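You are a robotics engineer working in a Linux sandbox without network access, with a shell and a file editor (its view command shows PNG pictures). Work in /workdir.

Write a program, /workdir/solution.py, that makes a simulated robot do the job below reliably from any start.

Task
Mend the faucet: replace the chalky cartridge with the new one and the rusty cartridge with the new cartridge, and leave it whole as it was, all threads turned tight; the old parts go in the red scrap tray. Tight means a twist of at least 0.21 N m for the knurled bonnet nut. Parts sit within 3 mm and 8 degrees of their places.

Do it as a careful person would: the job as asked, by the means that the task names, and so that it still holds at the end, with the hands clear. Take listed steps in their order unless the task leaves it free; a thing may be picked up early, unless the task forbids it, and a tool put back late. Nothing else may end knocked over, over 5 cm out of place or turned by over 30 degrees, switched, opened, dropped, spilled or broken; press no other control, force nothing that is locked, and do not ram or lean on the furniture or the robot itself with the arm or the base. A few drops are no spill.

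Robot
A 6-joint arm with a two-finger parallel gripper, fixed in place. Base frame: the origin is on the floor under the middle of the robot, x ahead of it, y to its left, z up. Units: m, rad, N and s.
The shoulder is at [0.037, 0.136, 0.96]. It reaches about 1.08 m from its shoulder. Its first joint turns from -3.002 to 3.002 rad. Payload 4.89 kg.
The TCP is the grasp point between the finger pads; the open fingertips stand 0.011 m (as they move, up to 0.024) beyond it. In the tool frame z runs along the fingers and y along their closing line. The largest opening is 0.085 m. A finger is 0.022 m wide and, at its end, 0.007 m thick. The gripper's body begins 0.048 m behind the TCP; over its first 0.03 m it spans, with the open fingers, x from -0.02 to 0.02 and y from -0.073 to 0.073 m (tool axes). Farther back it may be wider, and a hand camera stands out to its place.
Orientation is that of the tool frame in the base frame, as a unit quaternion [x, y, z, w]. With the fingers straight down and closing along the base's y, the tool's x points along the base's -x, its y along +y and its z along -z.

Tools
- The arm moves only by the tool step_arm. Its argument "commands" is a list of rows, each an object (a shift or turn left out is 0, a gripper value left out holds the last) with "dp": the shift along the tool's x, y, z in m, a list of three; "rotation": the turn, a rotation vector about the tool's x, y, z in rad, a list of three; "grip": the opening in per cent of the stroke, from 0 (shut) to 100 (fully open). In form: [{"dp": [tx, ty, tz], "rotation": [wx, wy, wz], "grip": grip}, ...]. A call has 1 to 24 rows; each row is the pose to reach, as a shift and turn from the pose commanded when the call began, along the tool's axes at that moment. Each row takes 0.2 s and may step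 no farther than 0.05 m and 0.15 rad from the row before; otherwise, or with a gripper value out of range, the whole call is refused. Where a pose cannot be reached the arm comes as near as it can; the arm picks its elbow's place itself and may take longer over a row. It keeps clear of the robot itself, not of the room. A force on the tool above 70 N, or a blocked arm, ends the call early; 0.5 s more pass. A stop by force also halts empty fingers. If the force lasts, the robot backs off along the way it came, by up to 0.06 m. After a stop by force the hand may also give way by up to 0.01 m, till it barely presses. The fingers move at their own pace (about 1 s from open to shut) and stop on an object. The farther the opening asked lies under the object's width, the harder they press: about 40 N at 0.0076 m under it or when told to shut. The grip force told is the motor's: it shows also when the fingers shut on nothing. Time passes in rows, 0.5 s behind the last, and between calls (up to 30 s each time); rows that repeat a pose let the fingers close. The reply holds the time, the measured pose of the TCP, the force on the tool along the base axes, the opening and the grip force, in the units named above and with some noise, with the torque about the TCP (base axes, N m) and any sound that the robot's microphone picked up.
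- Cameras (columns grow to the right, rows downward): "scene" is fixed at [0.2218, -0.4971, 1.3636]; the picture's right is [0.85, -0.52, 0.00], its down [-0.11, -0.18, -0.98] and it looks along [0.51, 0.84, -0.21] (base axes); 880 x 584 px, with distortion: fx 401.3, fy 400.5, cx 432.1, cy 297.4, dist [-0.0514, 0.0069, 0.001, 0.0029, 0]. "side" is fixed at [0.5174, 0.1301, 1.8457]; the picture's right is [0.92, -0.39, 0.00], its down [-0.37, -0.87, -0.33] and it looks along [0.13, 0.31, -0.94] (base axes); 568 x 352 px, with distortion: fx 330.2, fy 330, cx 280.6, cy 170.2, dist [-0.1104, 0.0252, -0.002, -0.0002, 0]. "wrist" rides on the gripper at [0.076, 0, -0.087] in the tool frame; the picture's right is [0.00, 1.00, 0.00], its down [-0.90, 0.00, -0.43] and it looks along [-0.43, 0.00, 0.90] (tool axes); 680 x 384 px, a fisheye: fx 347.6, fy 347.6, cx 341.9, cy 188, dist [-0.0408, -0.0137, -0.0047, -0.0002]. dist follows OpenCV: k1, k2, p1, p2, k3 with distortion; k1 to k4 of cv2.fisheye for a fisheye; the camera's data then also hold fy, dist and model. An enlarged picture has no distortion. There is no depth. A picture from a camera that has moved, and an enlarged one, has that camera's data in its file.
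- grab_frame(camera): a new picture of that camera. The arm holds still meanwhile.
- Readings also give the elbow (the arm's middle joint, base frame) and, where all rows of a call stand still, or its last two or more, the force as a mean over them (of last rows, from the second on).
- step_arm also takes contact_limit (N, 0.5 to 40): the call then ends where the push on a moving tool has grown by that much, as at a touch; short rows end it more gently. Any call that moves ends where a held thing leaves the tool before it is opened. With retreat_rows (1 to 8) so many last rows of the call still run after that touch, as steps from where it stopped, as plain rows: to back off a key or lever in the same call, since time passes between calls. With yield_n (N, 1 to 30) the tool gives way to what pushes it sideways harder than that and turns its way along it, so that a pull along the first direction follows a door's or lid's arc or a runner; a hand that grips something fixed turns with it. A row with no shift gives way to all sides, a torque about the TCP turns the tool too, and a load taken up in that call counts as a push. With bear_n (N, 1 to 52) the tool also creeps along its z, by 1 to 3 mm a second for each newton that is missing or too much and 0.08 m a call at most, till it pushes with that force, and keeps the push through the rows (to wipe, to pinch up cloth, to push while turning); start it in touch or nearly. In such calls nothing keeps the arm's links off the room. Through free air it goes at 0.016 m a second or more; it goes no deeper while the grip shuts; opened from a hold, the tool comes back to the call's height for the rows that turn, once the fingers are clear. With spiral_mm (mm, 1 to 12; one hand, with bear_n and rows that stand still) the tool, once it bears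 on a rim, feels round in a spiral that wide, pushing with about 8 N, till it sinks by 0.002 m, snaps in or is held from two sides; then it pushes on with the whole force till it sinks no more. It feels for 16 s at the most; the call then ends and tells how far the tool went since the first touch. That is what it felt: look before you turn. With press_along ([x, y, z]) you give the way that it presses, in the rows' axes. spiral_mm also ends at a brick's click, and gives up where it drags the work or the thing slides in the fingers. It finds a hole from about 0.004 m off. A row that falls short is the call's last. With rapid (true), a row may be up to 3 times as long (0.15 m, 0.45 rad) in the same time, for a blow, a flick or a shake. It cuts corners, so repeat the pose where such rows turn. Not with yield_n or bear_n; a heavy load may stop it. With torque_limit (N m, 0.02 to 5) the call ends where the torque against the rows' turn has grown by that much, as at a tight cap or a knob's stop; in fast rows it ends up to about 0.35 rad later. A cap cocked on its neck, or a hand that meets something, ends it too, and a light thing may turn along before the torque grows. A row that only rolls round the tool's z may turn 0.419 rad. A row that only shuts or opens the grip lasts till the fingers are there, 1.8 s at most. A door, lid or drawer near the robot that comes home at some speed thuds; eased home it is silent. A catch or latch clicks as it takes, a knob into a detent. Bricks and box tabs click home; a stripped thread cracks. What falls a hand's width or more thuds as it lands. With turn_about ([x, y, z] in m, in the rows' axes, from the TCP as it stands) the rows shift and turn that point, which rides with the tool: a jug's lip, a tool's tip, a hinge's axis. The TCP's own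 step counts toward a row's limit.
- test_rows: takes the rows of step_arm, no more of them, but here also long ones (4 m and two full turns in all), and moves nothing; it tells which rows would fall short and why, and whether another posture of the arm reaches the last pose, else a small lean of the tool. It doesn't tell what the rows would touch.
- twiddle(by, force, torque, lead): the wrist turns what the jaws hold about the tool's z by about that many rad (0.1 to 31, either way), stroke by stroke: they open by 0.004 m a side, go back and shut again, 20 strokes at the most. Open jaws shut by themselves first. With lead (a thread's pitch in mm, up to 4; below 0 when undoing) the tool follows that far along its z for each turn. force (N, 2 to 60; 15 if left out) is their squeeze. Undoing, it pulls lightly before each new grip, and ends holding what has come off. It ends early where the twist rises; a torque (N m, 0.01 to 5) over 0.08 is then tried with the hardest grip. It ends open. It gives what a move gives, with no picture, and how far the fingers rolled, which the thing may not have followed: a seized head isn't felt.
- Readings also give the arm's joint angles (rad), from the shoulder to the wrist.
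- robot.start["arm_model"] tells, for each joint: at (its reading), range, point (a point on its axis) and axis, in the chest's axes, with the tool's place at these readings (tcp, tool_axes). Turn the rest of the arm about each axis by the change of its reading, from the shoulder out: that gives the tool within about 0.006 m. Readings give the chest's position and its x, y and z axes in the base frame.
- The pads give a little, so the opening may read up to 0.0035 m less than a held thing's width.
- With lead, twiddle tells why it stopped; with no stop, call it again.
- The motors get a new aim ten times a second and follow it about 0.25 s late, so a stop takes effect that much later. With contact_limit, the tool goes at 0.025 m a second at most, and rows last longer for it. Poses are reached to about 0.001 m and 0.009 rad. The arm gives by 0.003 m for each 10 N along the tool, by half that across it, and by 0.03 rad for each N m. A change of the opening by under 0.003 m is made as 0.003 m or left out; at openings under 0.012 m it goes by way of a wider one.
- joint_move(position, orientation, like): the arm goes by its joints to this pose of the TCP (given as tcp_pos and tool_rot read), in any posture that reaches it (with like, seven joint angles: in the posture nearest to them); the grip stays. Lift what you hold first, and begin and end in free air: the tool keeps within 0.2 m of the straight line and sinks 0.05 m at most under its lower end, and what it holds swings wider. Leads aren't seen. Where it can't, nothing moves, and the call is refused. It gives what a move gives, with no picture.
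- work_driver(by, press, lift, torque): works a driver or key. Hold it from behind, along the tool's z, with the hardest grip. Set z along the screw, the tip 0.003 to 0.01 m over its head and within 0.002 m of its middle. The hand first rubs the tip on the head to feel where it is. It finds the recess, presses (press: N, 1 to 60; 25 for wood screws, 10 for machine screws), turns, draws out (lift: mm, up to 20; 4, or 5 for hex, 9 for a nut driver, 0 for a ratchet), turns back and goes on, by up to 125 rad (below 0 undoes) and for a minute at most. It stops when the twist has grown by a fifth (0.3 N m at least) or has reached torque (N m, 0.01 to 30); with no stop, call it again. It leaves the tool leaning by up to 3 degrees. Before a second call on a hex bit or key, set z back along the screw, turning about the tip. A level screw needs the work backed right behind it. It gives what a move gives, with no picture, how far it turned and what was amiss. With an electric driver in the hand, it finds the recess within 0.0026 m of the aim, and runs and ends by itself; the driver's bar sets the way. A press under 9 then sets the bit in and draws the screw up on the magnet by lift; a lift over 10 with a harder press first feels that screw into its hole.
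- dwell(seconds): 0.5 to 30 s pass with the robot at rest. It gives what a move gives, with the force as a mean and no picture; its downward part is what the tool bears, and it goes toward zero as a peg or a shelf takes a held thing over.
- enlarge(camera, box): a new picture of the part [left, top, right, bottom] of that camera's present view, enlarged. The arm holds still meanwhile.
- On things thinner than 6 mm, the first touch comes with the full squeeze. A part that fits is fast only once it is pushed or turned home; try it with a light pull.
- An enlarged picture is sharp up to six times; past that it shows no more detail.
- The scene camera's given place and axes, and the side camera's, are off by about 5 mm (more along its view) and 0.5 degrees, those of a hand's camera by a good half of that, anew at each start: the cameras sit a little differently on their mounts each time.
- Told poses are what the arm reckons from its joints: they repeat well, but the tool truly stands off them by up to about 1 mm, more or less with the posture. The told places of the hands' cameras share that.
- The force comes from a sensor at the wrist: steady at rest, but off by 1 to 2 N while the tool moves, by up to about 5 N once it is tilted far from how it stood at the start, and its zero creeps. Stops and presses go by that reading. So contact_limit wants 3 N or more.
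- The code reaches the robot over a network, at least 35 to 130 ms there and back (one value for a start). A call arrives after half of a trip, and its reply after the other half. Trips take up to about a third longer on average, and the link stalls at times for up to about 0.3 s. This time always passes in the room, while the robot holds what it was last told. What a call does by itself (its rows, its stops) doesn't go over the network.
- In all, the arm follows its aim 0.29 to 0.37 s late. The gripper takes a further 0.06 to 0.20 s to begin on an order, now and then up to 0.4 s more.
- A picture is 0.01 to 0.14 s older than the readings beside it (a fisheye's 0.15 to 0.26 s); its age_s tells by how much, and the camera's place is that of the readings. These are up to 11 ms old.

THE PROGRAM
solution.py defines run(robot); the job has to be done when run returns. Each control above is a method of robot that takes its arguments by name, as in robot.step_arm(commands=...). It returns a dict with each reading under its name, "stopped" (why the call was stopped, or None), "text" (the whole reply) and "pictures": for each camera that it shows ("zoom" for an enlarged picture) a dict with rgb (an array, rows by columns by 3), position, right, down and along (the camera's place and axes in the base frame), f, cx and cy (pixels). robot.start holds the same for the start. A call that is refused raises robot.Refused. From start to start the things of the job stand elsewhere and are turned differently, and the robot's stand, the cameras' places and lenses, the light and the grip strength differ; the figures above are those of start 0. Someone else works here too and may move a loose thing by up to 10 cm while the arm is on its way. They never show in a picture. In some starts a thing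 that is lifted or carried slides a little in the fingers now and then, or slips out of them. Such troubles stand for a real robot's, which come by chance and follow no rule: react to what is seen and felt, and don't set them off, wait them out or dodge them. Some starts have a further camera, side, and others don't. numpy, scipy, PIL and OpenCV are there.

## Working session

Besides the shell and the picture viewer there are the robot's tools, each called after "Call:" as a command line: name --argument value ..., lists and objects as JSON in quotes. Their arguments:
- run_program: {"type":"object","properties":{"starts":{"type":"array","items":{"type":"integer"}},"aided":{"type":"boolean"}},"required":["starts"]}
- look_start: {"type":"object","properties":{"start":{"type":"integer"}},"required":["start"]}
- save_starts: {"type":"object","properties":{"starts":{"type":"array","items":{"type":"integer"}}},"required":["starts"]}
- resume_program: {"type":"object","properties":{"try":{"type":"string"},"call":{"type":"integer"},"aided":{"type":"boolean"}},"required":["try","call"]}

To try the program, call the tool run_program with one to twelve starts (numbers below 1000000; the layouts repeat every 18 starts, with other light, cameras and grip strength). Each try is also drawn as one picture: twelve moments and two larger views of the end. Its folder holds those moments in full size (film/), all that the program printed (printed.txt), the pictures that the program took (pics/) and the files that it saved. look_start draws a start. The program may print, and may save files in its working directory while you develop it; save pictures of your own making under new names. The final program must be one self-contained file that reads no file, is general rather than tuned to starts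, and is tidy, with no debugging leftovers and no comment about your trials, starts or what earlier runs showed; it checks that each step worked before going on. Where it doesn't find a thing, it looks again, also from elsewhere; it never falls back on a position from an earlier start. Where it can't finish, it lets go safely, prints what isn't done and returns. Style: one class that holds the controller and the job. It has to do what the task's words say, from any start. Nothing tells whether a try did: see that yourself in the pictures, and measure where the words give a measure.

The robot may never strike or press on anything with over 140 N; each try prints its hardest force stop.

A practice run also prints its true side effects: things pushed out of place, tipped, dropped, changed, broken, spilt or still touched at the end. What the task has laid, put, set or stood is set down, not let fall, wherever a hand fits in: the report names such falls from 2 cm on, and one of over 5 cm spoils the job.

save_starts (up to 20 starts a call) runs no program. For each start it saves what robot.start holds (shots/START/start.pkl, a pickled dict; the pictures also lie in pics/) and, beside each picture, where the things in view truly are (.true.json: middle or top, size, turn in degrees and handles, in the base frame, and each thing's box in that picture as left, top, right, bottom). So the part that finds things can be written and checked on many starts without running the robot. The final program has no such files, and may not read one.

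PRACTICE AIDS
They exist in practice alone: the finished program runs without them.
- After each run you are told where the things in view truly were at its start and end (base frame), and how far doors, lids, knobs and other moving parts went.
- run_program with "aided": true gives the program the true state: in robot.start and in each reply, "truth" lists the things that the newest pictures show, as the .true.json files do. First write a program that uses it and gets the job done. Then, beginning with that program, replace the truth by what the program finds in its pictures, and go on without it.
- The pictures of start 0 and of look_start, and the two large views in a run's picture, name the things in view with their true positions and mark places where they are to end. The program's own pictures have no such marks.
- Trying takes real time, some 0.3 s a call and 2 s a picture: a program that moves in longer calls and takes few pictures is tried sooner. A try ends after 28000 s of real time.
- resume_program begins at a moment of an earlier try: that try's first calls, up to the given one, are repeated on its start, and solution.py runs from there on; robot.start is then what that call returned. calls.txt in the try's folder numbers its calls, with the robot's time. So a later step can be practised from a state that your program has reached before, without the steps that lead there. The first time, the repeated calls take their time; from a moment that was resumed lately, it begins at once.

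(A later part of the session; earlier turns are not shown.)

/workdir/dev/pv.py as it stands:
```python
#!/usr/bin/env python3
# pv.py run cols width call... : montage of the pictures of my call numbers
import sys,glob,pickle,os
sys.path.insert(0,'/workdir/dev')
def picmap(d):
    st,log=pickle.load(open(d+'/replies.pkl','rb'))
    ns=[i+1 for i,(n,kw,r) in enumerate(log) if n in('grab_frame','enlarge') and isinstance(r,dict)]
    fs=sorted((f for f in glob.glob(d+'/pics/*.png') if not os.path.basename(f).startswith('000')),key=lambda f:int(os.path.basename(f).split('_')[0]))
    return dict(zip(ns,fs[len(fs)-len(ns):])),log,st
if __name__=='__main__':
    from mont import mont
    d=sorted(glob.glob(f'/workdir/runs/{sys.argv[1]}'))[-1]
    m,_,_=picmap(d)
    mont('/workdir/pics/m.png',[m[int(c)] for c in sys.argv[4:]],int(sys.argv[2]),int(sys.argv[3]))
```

```bash
cd /workdir/dev; sed -n 760,1130p main.py
```

```text
        """Run the poses as rows; tell why the arm stopped early, if it did."""
        for first in range(0, len(poses), 24):
            start, axes = self.aim
            batch = poses[first:first + 24]
            rows = [{"dp": ((place - start) @ axes).tolist(),
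                     "rotation": Rotation.from_matrix(axes.T @ tool).as_rotvec().tolist()} for place, tool in batch]
            reply = self.robot.step_arm(commands=rows, **options)
            self.read(reply)
            self.aim = batch[-1]
            if reply["stopped"] or "out of reach" in reply["text"]:
                self.aim, self.rests = (self.tcp, self.tool), 0
                if not reply["stopped"]:
                    raise RuntimeError("a pose is out of reach")
                return reply["stopped"]
        return None

    def push(self, place, tool, step=0.02, turn=0.135, **options):
        """A straight move that may meet something; tell why it stopped early, if it did."""
        return self.send(self.glide(self.aim, (place, tool), step, turn), **options)

    def move(self, place, tool, turn=0.135, shift=True):
        self.follow(self.glide(self.aim, (place, tool), 0.035, turn), shift)

    def follow(self, poses, shift=True):
        """Run poses through free air, and learn from the end where the arm is really aimed."""
        stopped = self.send(poses + poses[-1:] * 2)
        self.check_held()
        if stopped:
            raise RuntimeError(f"the arm was stopped ({stopped})")
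        if shift:
            self.rests += 1
            share = 1 / min(self.rests, 4)
            place, tool = self.aim
            error = Rotation.from_matrix(self.tool @ tool.T).as_rotvec()
            self.aim = place + share * (self.tcp - place), self.spin(share * error) @ tool

    def settle(self, place, tool):
        for _ in range(3):
            if np.linalg.norm(self.tcp - place) < 0.0006:
                return
            self.move(place, tool)

    def travel(self, place, tool):
        """Go over everything in the way. A load stays low, and goes round the back of the spout."""
        middle, along, back = self.frame()
        stops = [self.aim, (place, tool)]
        if self.held is not None and (self.aim[0] - middle) @ along * ((place - middle) @ along) < -0.004:
            halfway, leaning = (poses[25] for poses in self.arc(*stops))
            behind = np.append((middle + 0.12 * back)[:2], halfway[2])
            stops.insert(1, (self.within_reach(behind, leaning[:, 2]), leaning))
        places, tools = map(np.vstack, zip(*map(self.arc, stops, stops[1:])))
        points = self.hand_points(places, tools, self.width)
        if self.held is None:
            floor = np.full(len(places), places[:, 2].max())
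        else:
            floor = places[:, 2]
            points = np.hstack([points, places[:, None] + self.load() @ np.swapaxes(tools, 1, 2)])
        needed = places[:, 2] - self.gap(points, self.relief(wary=self.span(place - self.aim[0]) > 0.03)) + 0.014
        distances = self.span(places[:, None] - places)
        heights = np.maximum(floor, (needed - np.maximum(distances - 0.02, 0)).max(1))
        if self.held is None:
            heights[:] = heights.max()
        path = self.within_reach(np.column_stack([places[:, :2], heights]), tools[..., 2], 0.003)
        step = 0.035 if self.held is None else 0.02
        self.follow(self.glide(self.aim, (path[0], tools[0]), step, 0.135) + self.pace(path, tools, step, 0.135)
                    + self.glide((path[-1], tools[-1]), (place, tool), step, 0.135))

    def press(self, free, force, tolerance=1.0):
        """Creep up or down until the hand pushes down with this force; free is the reading in the air."""
        for _ in range(6):
            missing = force - (self.force[2] - free)
            if abs(missing) < tolerance:
                return
            self.push(self.aim[0] - np.clip(missing / STIFFNESS, -0.004, 0.002) * UP, self.aim[1], step=0.001)

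    def grip(self, width):
        width = min(width, WIDE)
        for _ in range(3):
            self.read(self.robot.step_arm(commands=[{"grip": 100 * width / WIDE}] * 2))
            if self.width > width - 0.004:
                return
        raise RuntimeError("the fingers do not open")

    def glide(self, start, end, step, turn):
        return self.pace(*self.arc(start, end), step, turn)

    def arc(self, start, end):
        """Fifty poses from start to end, curving round the robot and rolling the way that the wrist can."""
        shares = np.linspace(0, 1, 50)
        sweep = self.bearing(end[0]) - self.bearing(start[0])
        ends = np.array([[start[0] - self.shoulder, start[1][:, 2]], [end[0] - self.shoulder, end[1][:, 2]]])
        ends[1] = ends[1] @ self.spin(sweep * UP)
        unswept = ends[0] + shares[:, None, None] * (ends[1] - ends[0])
        offsets, z = np.moveaxis(unswept @ self.spin(-sweep * shares[:, None] * UP), 1, 0)
        places, z = self.shoulder + offsets, self.unit(z)
        places[:-1] = self.within_reach(places, z, 0.003)[:-1]
        zero = self.posture(places, z).zero
        roll = np.interp(shares, (0, 1), (self.roll(*start), self.roll(*end)))[:, None]
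        x = zero * np.cos(roll) + np.cross(z, zero) * np.sin(roll)
        return places, np.stack([x, np.cross(z, x), z], -1)

    @staticmethod
    def pace(places, tools, step, turn):
        """Rows along a path, none of which shifts or turns by more than given."""
        turns = Rotation.from_matrix(tools)
        rows = np.maximum(np.linalg.norm(np.diff(places, axis=0), axis=1) / step,
                          (turns[:-1].inv() * turns[1:]).magnitude() / turn)
        rows = np.append(0, np.cumsum(rows + 1e-6))
        marks = np.linspace(0, rows[-1], int(rows[-1]) + 2)[1:]
        return list(zip(interp1d(rows, places, axis=0)(marks), Slerp(rows, turns)(marks).as_matrix()))

    def posture(self, place, z):
        """The wrist's joints, the arm's stretch and the tool's x at zero roll, for a place and a z."""
        wrist = place - 0.242 * z
        across = self.flat(self.bearing(wrist) + np.arccos(0.134 / np.maximum(self.span(wrist - self.shoulder), 0.14)))
        zero = self.unit(np.cross(across, z))
        bend = wrist + 0.1 * zero
        forearm = bend - 0.134 * across
        return Record(zero=zero, joints=(wrist, bend, forearm), skew=np.abs((across * z).sum(-1)),
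                      stretch=np.linalg.norm(forearm - self.shoulder, axis=-1))

    def roll(self, place, tool):
        zero, x = self.posture(place, tool[..., 2]).zero, tool[..., 0]
        return np.arctan2((np.cross(zero, x) * tool[..., 2]).sum(-1), (zero * x).sum(-1))

    def reaches(self, place, tool):
        posture = self.posture(place, tool[..., 2])
        return (posture.stretch < REACH) & (posture.skew < 0.88) & (np.abs(self.roll(place, tool)) < STROKE)

    def within_reach(self, place, z, allowance=0.0):
        for _ in range(4):
            excess = np.maximum(self.posture(place, z).stretch - REACH - allowance, 0)
            place = place - excess[..., None] * self.flat(self.bearing(place))
        return place

    @staticmethod
    def tip_reach(width):
        return 0.024 - 0.013 * (max(width, 0.0) / WIDE) ** 2.7

    # ------------------------------------------------------------------ finding things

    def find_handles(self):
        """Look round from on high for the faucet's two handles, and measure them."""
        hot = self.make_part(HANDLE, "hot handle", "red", 0.12)
        cold = self.make_part(HANDLE, "cold handle", "blue", 0.12)
        start = self.lens.tcp
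        self.move(self.within_reach(np.append(self.aim[0][:2], start[2]), self.aim[1][:, 2]), self.aim[1])
        for swing in (0.0, -0.5, 0.5, -1.0, 1.0):
            heading = self.bearing(start) + swing
            self.move(0.65 * self.flat(heading) + (start[2] + 0.08) * UP, self.facing(heading, -0.25))
            if self.spot_hot_handle(hot) and self.spot_cold_handle(hot, cold):
                self.calibrate(hot, cold)
                return hot, cold
        raise RuntimeError("no faucet in view")

    def spot_hot_handle(self, hot):
        """Look for a red-capped handle, at any height, from where the hand is."""
        view = self.shoot()
        self.balance(view.rgb.reshape(-1, 3))
        eye = self.camera(view)[0]
        levels = eye[2] - 0.3 * 1.12 ** np.arange(7)
        spots = [self.meet(eye, ray, eye[2] - 0.4) for ray in self.blobs(hot, view) if ray[2] < -0.65]
        return any(self.adopt(hot, self.recognise(hot, spot, levels, [UP])) for spot in spots[:4])

    def spot_cold_handle(self, hot, cold):
        """Make sure of the hot handle from above, and look for its fellow."""
        tool = self.facing(self.bearing(hot.foot), -0.25)
        self.move(self.within_reach(np.append(hot.foot[:2], self.top(hot) + 0.2), tool[:, 2]), tool)
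        view = self.shoot()
        eye = self.camera(view)[0]
        if not self.adopt(hot, self.recognise(hot, self.middle(hot), hot.foot[2] + np.array([-0.05, 0, 0.05]), [UP])):
            return False
        spots = [self.meet(eye, ray, self.top(hot)) for ray in self.blobs(cold, view)]
        return any(self.adopt(cold, self.recognise(cold, spot, [hot.foot[2]], [UP]))
                   for spot in spots if abs(self.span(spot - hot.foot) - VALVE_SPACING) < 0.03)

    def calibrate(self, hot, cold):
        """Measure the handles from all round, and with that how the camera sits on the hand."""
        self.grip(WIDE)
        self.mount = np.zeros(6)
        poses = {cold.name: [(0.0, 0.0, 0.11), (-2.2, 0.0, 0.08)],
                 hot.name: [(-2.3, 0.0, 0.08), (-0.8, 0.0, 0.17), (0.8, 0.0, 0.08), (2.3, 0.0, 0.08),
                            (0.0, -0.4, 0.1), (0.0, 0.4, 0.1)]}
        views = {}
        for handle in (cold, hot):
            views[handle.name] = []
            for turn, lean, distance in poses[handle.name]:
                tool = self.facing(self.bearing(handle.foot) + turn, lean)
                place = handle.foot + handle.height * UP - distance * tool[:, 2]
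                self.move(self.within_reach(place, tool[:, 2]), tool)
                views[handle.name].append(self.shoot(handle.foot + 0.05 * UP, 0.045))
                if len(views[handle.name]) == 1:
                    handle.foot = self.fit(handle, views[handle.name], handle.foot, UP, reach=0.012).foot
        for handle in (hot, cold):
            fit = self.fit(handle, views[handle.name], handle.foot, UP, reach=0.012, calibrate=handle is hot)
            if not self.adopt(handle, [fit]):
                raise RuntimeError(f"the {handle.name} is not where it was seen")
        if abs(self.span(hot.foot - cold.foot) - VALVE_SPACING) > 0.003:
            raise RuntimeError("the handles do not belong together")

    def locate(self, part, fitting=False):
        """Find a part, last from just before its grasp, and tell that grasp."""
        sightings = 0
        for _ in range(6):
            if part.lost:
                self.search(part)
            part.lost = True
            grasp = self.plan_grasp(part, fitting)
            part.lost = False
            there = np.linalg.norm(grasp.place - HOVER * grasp.tool[:, 2] - self.tcp) < 0.012
            if sightings > 1 or sightings and there and np.trace(grasp.tool.T @ self.tool) > 2.9:
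                return grasp
            self.hover(part, grasp)
            part.lost = not self.track(part)
            sightings = 0 if part.lost else sightings + 1
        raise RuntimeError(f"cannot make out the {part.name}")

    def hover(self, part, grasp):
        """Go to just before a grasp, with the fingers out of the camera's way if there is room."""
        place = grasp.place - HOVER * grasp.tool[:, 2]
        roomy = self.crowding(place[None], grasp.tool[None], WIDE, self.relief(part))[0] == 0
        self.grip(WIDE if roomy else grasp.width + PLAY)
        self.travel(place, grasp.tool)

    def track(self, part):
        """Correct a part's pose from a near view, if it can on the same ground; tell whether it is there."""
        views = [self.shoot(self.middle(part), 0.5 * part.height + 0.02)]
        tilt = FIXED if abs(part.axis[2]) > 0.999 else SPACE
        doubts = [(part.foot, part.axis, tilt, 0.2), (part.foot + 0.01 * UP, part.axis, SPACE, 0.25)]
        if not any(self.rides(part, valve) for valve in self.valves):
            doubts.append((part.foot + 2 * part.waist * part.axis, -part.axis, tilt, 0.2))
        fits = [self.fit(part, views, part.foot, part.axis, PLANE, UP[None], reach=0.006)]
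        for foot, axis, tilt, doubt in doubts:
            fits.append(self.fit(part, views, foot, axis, tilt=tilt, reach=0.006))
            fits[-1].merit *= 1 - doubt
        return self.adopt(part, fits)

    def adopt(self, part, fits):
        """Give a part the pose of the best of these fits, if that is good enough and not under the ground."""
        fits = [fit for fit in fits if fit.quality > GOOD_FIT and not self.sunken(part, fit)]
        if not fits:
            return False
        best = max(fits, key=lambda fit: fit.merit)
        part.axis = np.sign(best.axis[2]) * UP if abs(best.axis[2]) > 0.998 else best.axis
        part.foot, part.view, part.lost = best.middle - part.axis * part.height / 2, best.views[0], False
        return True

    def sunken(self, part, fit):
        if not self.valves:
            return False
        ground = self.seat + (DECK if self.over_deck(fit.middle) else TABLE)
        return fit.foot[2] + self.lowest(part, fit.axis) < ground - 0.01

    def sight(self, point, radius, turns=(-1.1, 1.1)):
        """Near views of a point, from these sides."""
        views = []
        relief = self.relief(wary=True)
        for turn in turns:
            tool = self.facing(self.bearing(point) + turn, 0.15)
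            places = self.within_reach(point - np.arange(0.09, 0.3, 0.02)[:, None] * tool[:, 2], tool[:, 2])
            tools = self.swing(tool[:, 2], self.unit(self.unit(point - places) + tool[:, 2])) @ tool
            clear = self.gap(self.hand_points(places, tools, WIDE), relief) > 0.015
            near = np.argmax(clear & self.reaches(places, tools))
            self.grip(WIDE)
            self.travel(places[near], tools[near])
            views.append(self.shoot(point, radius))
        return views

    def sight_valve(self, valve, part):
        """Centre a valve on itself or on its cartridge; tell whether that was seen, and at its right height."""
        views = self.sight(valve.foot + 0.7 * part.height * UP, 0.035)
        fit = self.fit(part, views, valve.foot, UP, shift=PLANE if part is valve else SPACE)
        if fit.quality < 0.4 or abs(fit.foot[2] - self.seat) > 0.004:
            return False
        self.centre(valve, fit)
        valve.sighted = True
        return True

    def centre(self, valve, reference):
        """Put a valve, with all that is on it, on the axis of something just measured."""
        for part in [part for part in self.parts if self.rides(part, valve)]:
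            part.foot = np.append(reference.foot[:2], part.foot[2])

    def search(self, part):
        """Look for a part from above, first where it was last, then all over the work place."""
        middle, along, back = self.frame()
        places = [self.middle(part) - 0.05 * back] + [
            middle + right * along + behind * back
            for behind in (-0.08, 0.12, -0.25) for right in (-0.25, 0.05, 0.35)]
        others = [other for other in self.parts if other is not part and other.shape is part.shape]
        for place in places:
            sightings = [self.recognise(part, spot, [level], self.resting_axes(part), SPACE)
                         for spot, level in self.spots(part, self.overview(place))[:7]]
            sightings = [fits for fits in sightings if fits and all(
                np.linalg.norm(fits[0].middle - self.middle(other)) > 0.018 for other in others)]
            for fits in sorted(sightings, key=lambda fits: -fits[0].quality):
                if self.confirm(part, fits):
                    return
        raise RuntimeError(f"cannot find the {part.name}")

    def spots(self, part, view):
        """Places of a part's colour, each with the level of the ground there, the nearest to the part first."""
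        eye = self.camera(view)[0]
        spots = []
        for ray in self.blobs(part, view):
            level = self.seat + (DECK if self.over_deck(self.meet(eye, ray, self.seat + 0.01)) else TABLE)
            spot = self.meet(eye, ray, level + 0.02)
            if ray[2] < -0.5 and self.span(spot - self.shoulder) < 1.1:
                spots.append((spot, level))
        return sorted(spots, key=lambda entry: self.span(entry[0] - self.middle(part)))

    def confirm(self, part, finds):
        """Look at a find from near, if it lies then from both ends, and weigh all poses that look like it."""
        best = finds[0]
        across = (np.arctan2(best.axis[1], best.axis[0]) - self.bearing(best.middle)) % np.pi
        turns = np.clip([across - np.pi, across], -2.3, 2.3) if abs(best.axis[2]) < 0.7 else (-1.3, 1.3)
        views = self.sight(best.middle, 0.5 * part.height + 0.025, turns) + best.views
        sight = self.unit(best.middle - self.camera(best.views[0])[0])
        mirrored = best.axis - 2 * (best.axis @ sight) * sight
        poses = [(find.foot, find.axis) for find in finds] + [
            (best.foot + part.waist * (best.axis - axis), axis) for axis in (-best.axis, mirrored, -mirrored)]
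        fits = [self.fit(part, views, foot, axis, tilt=SPACE, reach=0.012) for foot, axis in poses]
        for fit in fits:
            singles = [self.fit(part, [view], fit.foot, fit.axis, reach=0.0012) for view in views]
            fit.quality = np.median([single.quality for single in singles])
            fit.merit = sum(single.merit for single in singles)
        return self.adopt(part, fits)

    def recognise(self, part, spot, levels, axes, tilt=FIXED):
        """Try these resting poses on an enlarged view of a spot; tell the likely fits, the best first."""
        view = self.shoot(spot, 0.06)
        eye = self.camera(view)[0]
        shrink = 5
        mask = np.clip(self.tone(view, part.colour)[::shrink, ::shrink] / part.strength - 0.5, 0, 1)
        rays = self.rays(view, shrink * np.dstack(np.indices(mask.shape)[::-1]).astype(float))
        sight = self.unit(spot - eye)
        off_sight = np.linalg.norm(self.unit(rays) - sight, axis=-1) * np.linalg.norm(spot - eye)
        guesses = []
        for level in levels:
            for axis in axes:
                height = level - self.lowest(part, axis) + axis[2] * part.height / 2
                anchor = self.meet(eye, rays[len(mask) // 2, mask.shape[1] // 2], height) - axis * part.height / 2
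                body = self.trace(part, anchor, axis, eye, rays.reshape(-1, 3))[0].reshape(mask.shape) == PAINT
                rim = ndimage.binary_dilation(body, iterations=4) & ~body
                kernel = body / max(body.sum(), 1) - rim / max(rim.sum(), 1)
                scores = np.where(off_sight < 0.04, cv2.filter2D(mask.astype(float), -1, kernel), -1)
                best = np.unravel_index(scores.argmax(), scores.shape)
                guesses.append((scores[best], self.meet(eye, rays[best], height) - axis * part.height / 2, axis))
        guesses.sort(key=lambda guess: -guess[0])
        guesses = [guess for rank, guess in enumerate(guesses) if rank < 6 or abs(guess[2][2]) == 1]
        fits = [self.fit(part, [view], foot, axis, tilt=tilt, reach=0.008)
                for score, foot, axis in guesses if score > 0.2]
        return sorted([fit for fit in fits if fit.quality > 0.8 * GOOD_FIT], key=lambda fit: -fit.merit)

    def blobs(self, part, view):
        """Rays to the small patches of a part's colour, the most distinct first."""
        mask = (self.tone(view, part.colour) > part.strength).astype(np.float32)
        scores = cv2.GaussianBlur(mask, (0, 0), 5) - 1.5 * cv2.GaussianBlur(mask, (0, 0), 22)
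        rows, columns = np.nonzero((scores == ndimage.maximum_filter(scores, 25)) & (scores > 0.22))
        order = np.argsort(-scores[rows, columns])
        return self.unit(self.rays(view, np.column_stack([columns, rows])[order].astype(float)))

    def overview(self, place):
        """A wide view from high over a place; it also adds to the map of the bare table."""
        tool = self.facing(self.bearing(place), -0.2)
        self.travel(self.within_reach(np.append(place[:2], self.seat + 0.25), tool[:, 2]), tool)
        if self.held is None:
            self.grip(WIDE)
        view = self.shoot()
        light = np.log(cv2.GaussianBlur(view.rgb.astype(np.float32), (0, 0), 1.5) + 25)
        slope = np.hypot(*np.gradient(light, axis=(0, 1))).max(-1)
```

```bash
cd /workdir/dev; sed -n 1130,1467p main.py
```

```text
        slope = np.hypot(*np.gradient(light, axis=(0, 1))).max(-1)
        plain = (slope < 0.012) & (np.ptp(light - np.log(self.cast), axis=-1) < 0.15)
        self.smooth |= self.to_grid(view, ndimage.binary_erosion(plain, iterations=2), self.seat + TABLE)
        return view

    def map_table(self, valve=None):
        """Map the bare table anew round a valve, or round the whole faucet."""
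        middle, along, back = self.frame()
        self.smooth[:] = False
        for right in (-0.2, 0.1):
            view = self.overview(middle + right * along)
        pixels = np.rint(self.project(view, self.grid[self.bare()] + TABLE * UP)).astype(int)
        pixels = pixels[((pixels >= 0) & (pixels < view.rgb.shape[1::-1])).all(1)]
        self.balance(view.rgb[pixels[:, 1], pixels[:, 0]])
        if valve is not None:
            valve.mapped = True

    def bare(self):
        """The smooth cells that hang together with the table just behind the faucet."""
        middle, along, back = self.frame()
        right, behind = (self.grid - middle) @ along, (self.grid - middle) @ back
        labels, _ = ndimage.label(ndimage.binary_opening(self.smooth & ~self.over_deck(self.grid), iterations=2))
        votes = np.bincount(labels[(np.abs(right) < 0.2) & (np.abs(behind - 0.15) < 0.05)], minlength=2)
        return labels == 1 + votes[1:].argmax()

    def to_grid(self, view, mask, level):
        """Lay a picture's mask on the grid at this level; what the hand hides is left out."""
        points = np.dstack([self.grid[..., :2], np.full(self.grid.shape[:2], level)]).reshape(-1, 3)
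        shown = self.sample(mask.astype(np.float32), self.project(view, points)) > 0.5
        shown[shown] = ~self.behind_fingers(view, points[shown])
        if self.held is not None:
            eye = self.camera(view)[0]
            shown[shown] = self.trace(self.held, self.held.foot, self.held.axis, eye, points[shown] - eye)[0] == HOLE
        return shown.reshape(self.grid.shape[:2])

    def lettering(self, handle, turn=0.0, half=42):
        """A square of a handle's cap as last seen, at this turn from the faucet's long axis."""
        _, along, _ = self.frame()
        axes = np.array([along, np.cross(UP, along)]) @ (self.swing(UP, handle.axis) @ self.spin(turn * UP)).T
        ticks = 0.0002 * np.arange(-half, half + 1)
        square = handle.foot + handle.height * handle.axis + np.dstack(np.meshgrid(ticks, ticks)) @ axes
        tones = np.nan_to_num(self.sample(self.tone(handle.view, handle.colour), self.project(handle.view, square)))
        return (tones - ndimage.gaussian_filter(tones, 8)).astype(np.float32)

    def cap_turn(self, handle):
        """By how much a handle is turned from the way it first stood on the faucet, if its word can be read."""
        turns = np.radians(np.arange(-180, 180, 2))
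        matches = [cv2.matchTemplate(self.lettering(handle, turn, 50), handle.word, cv2.TM_CCOEFF_NORMED).max()
                   for turn in turns]
        return turns[np.argmax(matches)] if max(matches) > 0.6 else 0.0

    # ------------------------------------------------------------------ pictures and fitting

    def shoot(self, point=None, radius=None):
        """A picture of the hand camera: all of it, or enlarged round a point."""
        if point is None:
            return self.make_view(self.robot.grab_frame(camera="wrist")["pictures"]["wrist"])
        as_at_start = self.lens.tcp + self.lens.tool @ ((point - self.tcp) @ self.tool)
        size = np.array(self.lens.rgb.shape[1::-1])
        distance = np.linalg.norm(as_at_start - self.lens.told[0])
        half = int(np.clip(self.lens.focal[0] * radius / distance, 57, size[1] / 2))
        centre = np.clip(self.project(self.lens, as_at_start), half, size - half).astype(int)
        box = [*(centre - half).tolist(), *(centre + half).tolist()]
        return self.make_view(self.robot.enlarge(camera="wrist", box=box)["pictures"]["zoom"])

    def make_view(self, picture):
        axes = np.column_stack([picture["right"], picture["down"], picture["along"]])
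        return Record(rgb=picture["rgb"], told=(np.array(picture["position"]), Rotation.from_matrix(axes).as_matrix()),
                      focal=np.array([picture["f"], picture.get("fy", picture["f"])]),
                      centre=np.array([picture["cx"], picture["cy"]]),
                      bend=[*picture["dist"][::-1], 1] if picture.get("model") == "fisheye" else None,
                      tcp=self.tcp, tool=self.tool, width=self.width, tones={})

    def camera(self, view):
        place, axes = view.told
        return place + axes @ self.mount[:3], axes @ self.spin(self.mount[3:])

    def project(self, view, points):
        place, axes = self.camera(view)
        local = (points - place) @ axes
        if view.bend is None:
            return local[..., :2] / np.maximum(local[..., 2:], 1e-6) * view.focal + view.centre
        off = np.linalg.norm(local[..., :2], axis=-1, keepdims=True) + 1e-12
        angle = np.arctan2(off, local[..., 2:])
        bent = np.where(angle < 1.1, angle * np.polyval(view.bend, angle ** 2), 10.0)
        return local[..., :2] / off * bent * view.focal + view.centre

    def rays(self, view, pixels):
        plane = (pixels - view.centre) / view.focal
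        if view.bend is not None:
            angle = bent = np.linalg.norm(plane, axis=-1, keepdims=True) + 1e-12
            for _ in range(6):
                angle = np.minimum(bent / np.polyval(view.bend, angle ** 2), 1.3)
            plane = plane / bent * np.tan(angle)
        return np.concatenate([plane, np.ones_like(plane[..., :1])], axis=-1) @ self.camera(view)[1].T

    def balance(self, colours):
        """Take the camera's colour cast from pixels that are mostly grey."""
        colours = colours[(colours.max(1) < 250) & (colours.min(1) > 50)].astype(float)
        if len(colours) > 100:
            self.cast = np.median(colours / colours.mean(1, keepdims=True), axis=0)

    def tone(self, view, colour):
        """How red, blue or brassy each pixel is, whatever the light."""
        if colour not in view.tones:
            rgb = cv2.GaussianBlur((view.rgb / self.cast).astype(np.float32), (0, 0), 0.8 if view.bend else 1.5)
            r, g, b = np.moveaxis(rgb, 2, 0)
            grey = (r + g + b) / 3
            tones = {"red": np.minimum(r - g, r - b) - 0.5 * np.abs(g - b),
                     "blue": np.minimum(b - r, 2 * (b - g)),
                     "brass": np.minimum(r - b, 2 * (g - b))}
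            view.tones[colour] = tones[colour] / (grey + 0.25 * np.percentile(grey, 85))
        return view.tones[colour]

    @staticmethod
    def sample(image, pixels):
        return ndimage.map_coordinates(image, [pixels[..., 1], pixels[..., 0]], order=1, cval=np.nan)

    @staticmethod
    def trace(part, foot, axis, eye, rays):
        """The surface that each ray meets first (HOLE for none), and at what multiple of the ray."""
        low, high, radius, surface = np.array(part.shape).T
        height, climb = (eye - foot) @ axis, (rays @ axis)[:, None] + 1e-12
        start, across = eye - foot - height * axis, rays - climb * axis
        a, b = (across ** 2).sum(1)[:, None] + 1e-18, (across @ start)[:, None]
        square = b * b - a * (start @ start - radius ** 2)
        root = np.sqrt(np.maximum(square, 0))
        ends = (low - height) / climb, (high - height) / climb
        enter = np.maximum((-b - root) / a, np.minimum(*ends))
        leave = np.minimum((-b + root) / a, np.maximum(*ends))
        enter[(square < 0) | (enter > leave)] = np.inf
        solid = enter.copy()
        for hole in 2 * np.flatnonzero(surface == HOLE).tolist():
            inside = (solid > enter[:, [hole]] - 1e-9) & (solid < leave[:, [hole]])
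            solid = np.where(inside, leave[:, [hole]], solid)
        solid[(solid > leave - 1e-9) | (surface == HOLE)] = np.inf
        depth = solid.min(1)
        return np.where(np.isfinite(depth), surface[solid.argmin(1)], HOLE), depth

    @staticmethod
    def behind_box(eye, points, corners):
        ends = (np.array(corners)[:, None] - eye) / (points - eye + 1e-12)
        return ends.min(0).max(1) < np.minimum(ends.max(0).min(1), 1.0)

    def behind_fingers(self, view, points):
        eye, points = ((places - view.tcp) @ view.tool for places in (self.camera(view)[0], points))
        inner, tip = view.width / 2 - 0.0007, self.tip_reach(view.width) + 0.002
        boxes = np.array([[[-0.0125, inner, -0.02], [0.0125, inner + 0.016, tip]],
                          [[-0.021, inner, -0.08], [0.021, inner + 0.04, tip - 0.04]]])
        return np.any([self.behind_box(eye, points, box * [1, side, 1]) for box in boxes for side in (1, -1)], axis=0)

    def behind_deck(self, view, points):
        middle, along, back = self.frame()
        axes = np.column_stack([along, back, UP])
        eye, points = ((places - middle) @ axes for places in (self.camera(view)[0], points))
        half = np.array(DECK_HALF_SIZE)
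        return self.behind_box(eye, points, [[*-half, TABLE], [*half, DECK - 0.01]])

    def outline(self, view, part, foot, axis):
        """Points, pixels and outward normals of the border of a part's colour, and which of them are in sight."""
        eye = self.camera(view)[0]
        toward = eye - foot - (eye - foot) @ axis * axis + 1e-9
        near = self.unit(toward)
        side = np.cross(axis, near)
        points, tangents = [], []
        for low, high, radius, _ in part.shape:
            angles = np.linspace(0, 2 * np.pi, int(radius * 6000), endpoint=False)[:, None]
            for height in (low, high) if high - low > 3e-4 else (high,):
                points.append(foot + height * axis + radius * (np.cos(angles) * near + np.sin(angles) * side))
                tangents.append(np.cos(angles) * side - np.sin(angles) * near)
            graze = min(radius / np.linalg.norm(toward), 1.0)
            heights = np.arange(low + 0.0007, high, 0.001)[:, None]
            for sign in (1, -1):
                points.append(foot + heights * axis + radius * (graze * near + sign * np.sqrt(1 - graze ** 2) * side))
                tangents.append(axis + 0 * heights)
        points, tangents = np.vstack(points), np.vstack(tangents)
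        pixels = self.project(view, points)
        normals = self.unit((self.project(view, points + 1e-4 * tangents) - pixels)[:, ::-1] * [1, -1])
        ahead, behind = (self.trace(part, foot, axis, eye, self.rays(view, pixels + sign * normals))[0] == PAINT
                         for sign in (0.4, -0.4))
        normals[ahead] *= -1
        points, pixels, normals = (values[ahead != behind] for values in (points, pixels, normals))
        seen = ~self.behind_fingers(view, points)
        if self.valves:
            seen &= ~self.behind_deck(view, points)
        for other in self.parts:
            if not (other is part or other.lost) and self.span(other.foot - foot) < 0.06:
                seen &= self.trace(other, other.foot, other.axis, eye, points - eye)[1] > 0.999
        return points, pixels, normals, seen

    def edges(self, view, part, foot, axis, reach):
        """Outline points in sight, the way across the edge, how far off it lies, its weight; and their full count."""
        points, pixels, normals, seen = self.outline(view, part, foot, axis)
        slopes = np.column_stack([((self.project(view, points + nudge) - pixels) * normals).sum(1)
                                  for nudge in 1e-5 * SPACE]) / 1e-5
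        scales = np.linalg.norm(slopes, axis=1, keepdims=True)
        steps = np.linspace(-reach, reach, 41)
        spread = np.maximum(1.0, reach / 12 * scales)
        inner, outer = (self.sample(self.tone(view, part.colour),
                                    pixels[:, None] + (steps * scales + sign * spread)[..., None] * normals[:, None])
                        for sign in (-1, 1))
        seen &= np.isfinite(inner + outer).all(1)
        drops = (inner - outer)[seen]
        best = np.clip((drops * (1 - 0.6 * (steps / reach) ** 2)).argmax(1), 1, 39)
        before, peak, after = (drops[np.arange(len(drops)), best + k] for k in (-1, 0, 1))
        finer = np.clip((before - after) / np.minimum(2 * (before - 2 * peak + after), -1e-9), -1, 1)
        weights = np.clip(peak / min(0.08, 0.5 * part.strength) - 0.15, 0, 1)
        return points[seen], (slopes / scales)[seen], steps[best] + finer * reach / 20, weights, len(seen)

    def fit(self, part, views, foot, axis, shift=SPACE, tilt=FIXED, reach=0.005, calibrate=False):
        """Draw a part's outline onto the colour edges.

        The quality is the share of the outline that then lies on an edge; the merit also grows with its length.
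        """
        for reach in np.geomspace(reach, 0.0008, 7):
            middle = foot + axis * part.height / 2
            rows, offsets, weights, count = [], [], [], 0
            for view in views:
                points, across, offset, weight, length = self.edges(view, part, foot, axis, reach)
                count += length
                row = [across @ shift.T, 25 * np.cross(points - middle, across) @ tilt.T]
                if calibrate:
                    eye, axes = self.camera(view)
                    row += [-across @ axes, -2 * np.cross(points - eye, across) @ axes]
                rows.append(np.hstack(row))
                offsets.append(offset)
                weights.append(weight)
            rows, offsets, weights = np.vstack(rows), np.concatenate(offsets), np.concatenate(weights)
            if len(rows) < 25:
                return Record(foot=foot, axis=axis, middle=middle, views=views, quality=0.0, merit=0.0)
            step = np.zeros(rows.shape[1])
            for spread in reach * np.array([1.0, 0.5, 0.3, 0.2]):
                weighted = rows.T * weights / (1 + ((offsets - rows @ step) / spread) ** 2) ** 2
                step = np.linalg.solve(weighted @ rows + 0.02 * np.eye(len(step)), weighted @ offsets)
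            moves, turns, mount = np.split(step, [len(shift), len(shift) + len(tilt)])
            axis = self.spin(25 * turns @ tilt) @ axis
            foot = middle + moves @ shift - axis * part.height / 2
            if calibrate:
                self.mount = self.mount + mount * [1, 1, 1, 2, 2, 2]
        hits = np.sum(weights * (np.abs(offsets - rows @ step) < 0.0004))
        return Record(foot=foot, axis=axis, middle=middle, views=views,
                      quality=hits / max(len(rows), 0.5 * count), merit=hits - 0.3 * len(rows))

    # ------------------------------------------------------------------ geometry

    @staticmethod
    def make_part(kind, name, colour, strength, foot=None):
        return Record(**kind, name=name, colour=colour, strength=strength, foot=foot, axis=UP,
                      lost=False, tried=[], twist=0.0)

    def frame(self):
        """The faucet's middle at the height of the seat, the way from hot to cold, and the way to its back."""
        hot, cold = (valve.foot for valve in self.valves)
        middle, along = (hot + cold) / 2, self.unit((cold - hot) * [1, 1, 0])
        back = np.cross(UP, along)
        return middle, along, back * np.sign(back @ (middle - self.shoulder))

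    def over_deck(self, points):
        middle, along, back = self.frame()
        return (np.abs((points - middle) @ np.column_stack([along, back])) < DECK_HALF_SIZE).all(-1)

    def lay(self, part, point, axis, level):
        """Take a part to rest at this level with its middle over a point."""
        part.axis = axis
        part.foot = np.append((point - axis * part.height / 2)[:2], self.seat + level - self.lowest(part, axis))

    def rides(self, part, valve):
        return part.axis[2] > 0.94 and self.span(self.middle(part) - valve.foot) < 0.007

    @staticmethod
    def upright(part):
        return part.axis[2] > 0.9

    @staticmethod
    def middle(part):
        return part.foot + part.axis * part.height / 2

    def top(self, part):
        return part.foot[2] - self.lowest(part, -part.axis)

    @staticmethod
    def lowest(part, axis):
        """The height of a part's lowest point over its foot."""
        return min(min(low * axis[2], high * axis[2]) - radius * np.hypot(*axis[:2])
                   for low, high, radius, _ in part.shape)

    def resting_axes(self, part):
        return [UP, -UP] + [self.resting_axis(part, self.flat(k * np.pi / 12)) for k in range(24)]

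    def resting_axis(self, part, axis):
        """The nearest axis with which a part rests on level ground."""
        if abs(axis[2]) > 0.7:
            return np.sign(axis[2]) * UP
        return self.unit(self.unit(axis * [1, 1, 0]) + part.lying * UP)

    def bearing(self, place):
        return np.arctan2((place - self.shoulder)[..., 1], (place - self.shoulder)[..., 0])

    @staticmethod
    def facing(heading, lean=0.0):
        """The tool pointing down, its camera looking toward the heading and its fingers leaning that way."""
        return Rotation.from_euler("ZY", [heading, -lean]).as_matrix() @ np.diag([-1.0, 1.0, -1.0])

    @classmethod
    def swing(cls, start, end):
        """The least rotation from one direction to another."""
        normal = np.cross(start, end)
        angle = np.arctan2(np.linalg.norm(normal, axis=-1), (start * end).sum(-1))
        return cls.spin(cls.unit(normal) * angle[..., None])

    @classmethod
    def square(cls, direction, axis):
        """The direction nearest to the given one that is square to an axis."""
        return cls.unit(direction - (direction @ axis)[..., None] * axis)

    @staticmethod
    def spin(vector):
        return Rotation.from_rotvec(vector).as_matrix()

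    @staticmethod
    def meet(eye, ray, level):
        return eye + ray * (level - eye[2]) / min(ray[2], -1e-6)

    @staticmethod
    def flat(angle):
        return np.stack([np.cos(angle), np.sin(angle), np.zeros_like(angle)], -1)

    @staticmethod
    def span(vector):
        return np.hypot(vector[..., 0], vector[..., 1])

    @staticmethod
    def unit(vector):
        return vector / (np.linalg.norm(vector, axis=-1, keepdims=True) + 1e-15)


def run(robot):
    FaucetJob(robot).run()
```

```bash
cd /workdir/dev; cat inj.py p.py; cat mk.sh; cat lv.py | head -40; ls /workdir; ls -d /workdir/*/022* | head -20
```

```text
LIMIT=1700
import random as _rd
def scenario(job, px):
    """drops things on purpose while they are carried, to practise the recovery"""
    rnd = _rd.Random(int(abs(px.start['tcp_pos'][0]) * 1e4) + globals().get('SEED', 0)); send = job.send; count = {}
    def lossy(poses, **o):
        p = job.held
        if p is not None and not o and len(poses) > 6 and job.span(poses[-1][0] - job.aim[0]) > 0.04 and count.get(p.name, 0) < MAXD and rnd.random() < PROB.get(p.name.split()[-2 if 'cartridge' in p.name else -1], 0):
            count[p.name] = count.get(p.name, 0) + 1
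            k = rnd.randrange(1, min(len(poses) - 3, 22)); start, axes = job.aim
            rows = [{"dp": ((a - start) @ axes).tolist(), "rotation": Rotation.from_matrix(axes.T @ b).as_rotvec().tolist()} for a, b in poses[:k + 2]]
            for r in rows[k:]: r['grip'] = min(100, (job.width + 0.012) / 0.085 * 100)
            job.read(px.step_arm(commands=rows)); job.aim = poses[k + 1]
            px.dwell(seconds=1.0); job.grip(0.0); print('INJECTED drop', p.name, poses[k][0].round(3))
            job.aim = job.tcp, job.tool
            return 'the held thing left the tool'
        return send(poses, **o)
    job.send = lossy
    job.run()
PROB=dict(handle=.4,nut=.4,new=.35,chalky=.5,rusty=.5); MAXD=1; SEED=0
#!/bin/bash
# mk.sh [extra.py ...] : builds the instrumented solution; mk.sh clean : the final one
cd /workdir
if [ "$1" = clean ]; then cp dev/main.py solution.py; else cat dev/main.py dev/tail.py "$@" > solution.py; fi
python3 -m py_compile solution.py && rm -rf __pycache__
#!/usr/bin/env python3
# lv.py run [from_call [to_call]] [-b brief]
import sys,re,glob
a=[x for x in sys.argv[1:] if not x.startswith('-')]; fl=[x for x in sys.argv[1:] if x.startswith('-')]
d=sorted(glob.glob(f'/workdir/runs/{a[0]}'))[-1] if not a[0].startswith('/') else a[0]
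lo=int(a[1]) if len(a)>1 else 0; hi=int(a[2]) if len(a)>2 else 10**9
n=0
for l in open(d+'/log.txt'):
    l=l.rstrip()
    m=re.match(r'  \[(\d+)\]',l)
    if m: n=int(m.group(1))
    if not lo<=n<=hi: continue
    if m and ('enlarge' in l or 'grab_frame' in l): continue
    if '-b' in fl and m and not re.search(r'stopped|pop|snap|thud|click|crack|REFUSED',l): continue
    if '-s' in fl and (m or l.startswith('fit:')) and not re.search(r'thud|crack|REFUSED|70 N|left|blocked',l): continue
    l=l.replace("{'contact_limit': ","cl").replace('the force on the tool changed by as much as','contact').replace(', ',' ').replace('[0. 0. 1.]','UP')
    l=re.sub(r' +',' ',l)
    print(l[:200])
dev
pics
runs
shots
solution.py
start0
/workdir/runs/022_start0
/workdir/runs/022_start1
/workdir/runs/022_start10
/workdir/runs/022_start11
/workdir/runs/022_start2
/workdir/runs/022_start4
/workdir/runs/022_start7
/workdir/runs/022_start9
```

```bash
cd /workdir/dev; cat off.py; cat tail.py
```

```text
"""offline helpers"""
import sys,pickle,glob,numpy as np,importlib
sys.path.insert(0,'/workdir/dev')
from PIL import Image
import main as M
from pv import picmap
np.set_printoptions(precision=4,suppress=True,linewidth=200)
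class R:
    class Refused(Exception): pass
class Run:
    def __init__(s,name):
        s.d=sorted(glob.glob(f'/workdir/runs/{name}'))[-1]
        s.pics,s.log,s.start=picmap(s.d); r=R(); r.start=s.start; s.job=M.FaucetJob(r)
        import re
        for l in open(s.d+'/log.txt'):
            m=re.match(r'calibrate: mount \[(.*?)\] cast \[(.*?)\]',l)
            if m: s.job.mount=np.array(m[1].split(),float)/1e3; s.job.cast=np.array(m[2].split(),float)
    def view(s,n):
        k=n-1
        while s.log[k][0]!='step_arm' and k>0: k-=1
        s.job.read(s.log[k][2])
        p=dict(list(s.log[n-1][2]['pictures'].values())[0]); p['rgb']=np.array(Image.open(s.pics[n]).convert('RGB'))
        return s.job.make_view(p)
    def truth(s,n): return s.log[n-1][2].get('truth',[])
import cv2
def overlay(j,v,part,foot,axis,name,size=None):
    im=np.ascontiguousarray(np.clip(v.rgb*(170/np.percentile(v.rgb,80)),0,255).astype(np.uint8)).copy()
    _,px,_,seen=j.outline(v,part,foot,axis); px=px[seen]
    for p in px: cv2.circle(im,(int(round(p[0])),int(round(p[1]))),1,(0,255,0),-1)
    Image.fromarray(im).save(name); return name


# ===== development instrumentation =====
import pickle as _pk, functools as _ft, time as _tm
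np.set_printoptions(precision=4, suppress=True, linewidth=220)
class _Proxy:
    def __init__(s, robot, out):
        s._r = robot; s.start = robot.start; s.Refused = robot.Refused; s.log = []; s.out = out; s.n = 0; s.t = 0; s.truth = {}; s.seen = {}; s.tcp = np.zeros(3); s.limit = globals().get('LIMIT', 10**9)
    def __getattr__(s, name):
        f = getattr(s._r, name)
        def call(**kw):
            s.n += 1
            if s.n > s.limit: raise KeyboardInterrupt
            try: o = f(**kw)
            except s.Refused as e:
                s.log.append((name, kw, str(e))); s.out(f'  [{s.n}] REFUSED {e}'); raise
            r = dict(o)
            if r.get('pictures'): r['pictures'] = {k: {a: b for a, b in v.items() if a != 'rgb'} for k, v in r['pictures'].items()}
            s.log.append((name, kw, r)); s.t = o.get('time_s', s.t)
            if 'truth' in o:
                new = {}
                for x in o['truth']:
                    if 'centre' in x and 'tilt' in x and 'ball' not in x['name'] and any(k in x['name'] for k in ('cartridge', 'handle', 'bonnet', 'demonstration', 'tray')): new.setdefault(x['name'], []).append(x)
                for nm, xs in new.items():
                    for x in xs:
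                        old = s.seen.setdefault(nm, []); c = np.array(x['centre'])
                        near = [k for k in old if np.linalg.norm(np.array(k['centre']) - c) < 0.0025 and abs(k['tilt'] - x['tilt']) < 4]
                        if not near:
                            far = np.linalg.norm(c - s.tcp) > 0.075
                            if old and far: s.out(f"TRUTH {nm} {x['centre']} yaw {x['yaw']} tilt {x['tilt']}")
                            old.append(x); del old[:-(2 if nm in ('new cartridge', 'knurled bonnet nut') else 1) * (1 if far else 50)]
                s.truth = o['truth']
            s.tcp = np.array(o.get('tcp_pos', s.tcp))
            if name == 'step_arm':
                opt = {k: v for k, v in kw.items() if k != 'commands'}; c = kw['commands']
                s.out(f"  [{s.n}] t{s.t:.0f} {len(c)}r {'g%.0f' % c[0]['grip'] if 'grip' in c[0] else ''}{opt or ''} p{o['tcp_pos']} q6 {o['joint angles'][-1]} F{o['wrist_force']} Tz{o['torque'][2]} w{o['gripper_width']} {(o['stopped'] or '')[:110]} {o.get('heard') or ''}")
            else: s.out(f"  [{s.n}] {name} {kw.get('box', '')}")
            return o
        return call
def _instrument(job, px, out):
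    def terr(part, foot=None, axis=None):
        foot = part.foot if foot is None else foot; axis = part.axis if axis is None else axis
        m = foot + axis * part.height / 2; key = part.name.split()[-1]
        c = [np.array(t['centre']) - m for t in px.truth if key in t['name'] and 'centre' in t and 'union' not in t['name'] and 'holder' not in t['name']]
        return f'err{(-min(c, key=np.linalg.norm) * 1e3).round(1)}' if c else ''
    def wrap(name, after=None, before=None):
        f = getattr(job, name)
        @_ft.wraps(f)
        def g(*a, **k):
            if before: out(f'{name} {before(*a, **k)}')
            r = f(*a, **k)
            if after: out(f'{name}: {after(r, *a, **k)}')
            return r
        setattr(job, name, g)
    for n in ('take_off_handle', 'take_off_nut', 'scrap_cartridge', 'fit_cartridge', 'fit_nut', 'fit_handle', 'tighten', 'unscrew', 'press_home'):
        wrap(n, before=lambda v: f'== {v.name} call {px.n}')
    for n in ('search', 'fetch', 'pick', 'locate'): wrap(n, before=lambda p, *a, **k: f'{p.name} {p.foot} {p.axis}')
    wrap('fit', after=lambda r, p, v, *a, **k: f'[{px.n}] {p.name} q{r.quality:.2f} m{r.merit:.0f} {r.foot} {r.axis} {terr(p, r.foot, r.axis)}')
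    wrap('calibrate', after=lambda r, h, c: f'mount {job.mount * 1e3} cast {job.cast}')
    wrap('measure_hold', after=lambda r: f'{job.held.name} hold {job.held.hold[0] * 1e3} {job.held.hold[1]}')
    wrap('plan_placing', after=lambda r, *a, **k: f'{r[0]} {r[1]} z{r[2][:, 2]} x{r[2][:, 0]}')
    wrap('plan_grasp', after=lambda r, p, *a, **k: f'{p.name} {r.place} z{r.tool[:, 2]} y{r.tool[:, 1]} w{r.width} useful {r.useful} cost {r.cost:.2f}')
    wrap('cap_turn', after=lambda r, *a: f'{np.degrees(r)}')
    wrap('centre', before=lambda v, r: f'{v.name} moves {(r.foot - v.foot)[:2] * 1e3}')
def run(robot):
    lines = []; px = _Proxy(robot, lines.append); job = FaucetJob(px); _instrument(job, px, lines.append)
    import builtins
    last = []
    def say(*a):
        if last[-1:] != [a] and 'slipped out' not in str(a[0]) or 'slipped out' in str(a[0]) and not (last and 'INJECTED' in str(last[-1][0])): builtins.print(f'[{px.n}]', *[str(x).replace('Trouble while trying to ', '') for x in a])
        last.append(a); lines.append('PRINT ' + ' '.join(map(str, a)))
    globals()['print'] = say
    try:
        if 'scenario' in globals(): scenario(job, px)
        else: job.run()
    except KeyboardInterrupt: say('call limit')
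    except Exception:
        import traceback; say(traceback.format_exc()[-900:])
    finally:
        open('log.txt', 'w').write('\n'.join(lines))
        st = dict(robot.start); st['pictures'] = {'wrist': st['pictures']['wrist']}
        _pk.dump((st, px.log), open('replies.pkl', 'wb'))
```

```bash
cd /workdir/dev; for s in 2 10 11; do echo "== $s"; grep -E "PRINT|TRUTH" /workdir/runs/022_start$s/log.txt | tail -14 | cut -c1-150; done
```

```text
== 2
TRUTH hot handle [0.446, 0.793, 0.835] yaw -57.0 tilt 0
TRUTH knurled bonnet nut [0.225, 0.702, 0.828] yaw -100.0 tilt 0
PRINT Trouble while trying to take off the hot nut: the hot nut slipped out
TRUTH chalky cartridge [0.461, 0.671, 0.772] yaw -115.0 tilt 85
PRINT INJECTED drop chalky cartridge [0.44  0.721 0.891]
PRINT Trouble while trying to put the chalky cartridge in the scrap tray: the chalky cartridge slipped out
PRINT Trouble while trying to put the chalky cartridge in the scrap tray: no way to grasp the chalky cartridge
PRINT Trouble while trying to put the chalky cartridge in the scrap tray: no way to grasp the chalky cartridge
PRINT Trouble while trying to put the chalky cartridge in the scrap tray: no way to grasp the chalky cartridge
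PRINT Trouble while trying to put the chalky cartridge in the scrap tray: missed the chalky cartridge
PRINT Trouble while trying to put the chalky cartridge in the scrap tray: missed the chalky cartridge
PRINT Trouble while trying to put the chalky cartridge in the scrap tray: no way to grasp the chalky cartridge
PRINT Trouble while trying to put the chalky cartridge in the scrap tray: no way to grasp the chalky cartridge
PRINT Not done: put the chalky cartridge in the scrap tray; fit the new hot cartridge; put on and tighten the hot nut; put on the hot handle; take off
== 10
PRINT Trouble while trying to take off the hot nut: the hot nut slipped out
TRUTH chalky cartridge [0.572, 0.484, 0.774] yaw -76.0 tilt 108
TRUTH blue parts tray [0.703, 0.597, 0.77] yaw -43.0 tilt 0
TRUTH chalky cartridge [0.569, 0.503, 0.772] yaw 97.0 tilt 85
PRINT INJECTED drop chalky cartridge [0.615 0.469 0.892]
PRINT Trouble while trying to put the chalky cartridge in the scrap tray: the chalky cartridge slipped out
PRINT Trouble while trying to put the chalky cartridge in the scrap tray: no way to grasp the chalky cartridge
PRINT Trouble while trying to put the chalky cartridge in the scrap tray: no way to grasp the chalky cartridge
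PRINT Trouble while trying to put the chalky cartridge in the scrap tray: no way to grasp the chalky cartridge
PRINT Trouble while trying to put the chalky cartridge in the scrap tray: no way to grasp the chalky cartridge
PRINT Trouble while trying to put the chalky cartridge in the scrap tray: no way to grasp the chalky cartridge
PRINT Trouble while trying to put the chalky cartridge in the scrap tray: no way to grasp the chalky cartridge
PRINT Trouble while trying to put the chalky cartridge in the scrap tray: no way to grasp the chalky cartridge
PRINT Not done: put the chalky cartridge in the scrap tray; fit the new hot cartridge; put on and tighten the hot nut; put on the hot handle; take off
== 11
PRINT INJECTED drop hot handle [0.34  0.76  0.874]
PRINT Trouble while trying to take off the hot handle: the hot handle slipped out
TRUTH knurled bonnet nut [0.196, 0.64, 0.867] yaw -119.0 tilt 0
TRUTH chalky cartridge [0.357, 0.689, 0.772] yaw -104.0 tilt 85
PRINT INJECTED drop chalky cartridge [0.432 0.648 0.89 ]
PRINT Trouble while trying to put the chalky cartridge in the scrap tray: the chalky cartridge slipped out
PRINT Trouble while trying to put the chalky cartridge in the scrap tray: no way to grasp the chalky cartridge
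PRINT Trouble while trying to put the chalky cartridge in the scrap tray: no way to grasp the chalky cartridge
PRINT Trouble while trying to put the chalky cartridge in the scrap tray: no way to grasp the chalky cartridge
PRINT Trouble while trying to put the chalky cartridge in the scrap tray: no way to grasp the chalky cartridge
PRINT Trouble while trying to put the chalky cartridge in the scrap tray: no way to grasp the chalky cartridge
PRINT Trouble while trying to put the chalky cartridge in the scrap tray: no way to grasp the chalky cartridge
PRINT Trouble while trying to put the chalky cartridge in the scrap tray: no way to grasp the chalky cartridge
PRINT Not done: put the chalky cartridge in the scrap tray; fit the new hot cartridge; put on and tighten the hot nut; put on the hot handle; take off
```

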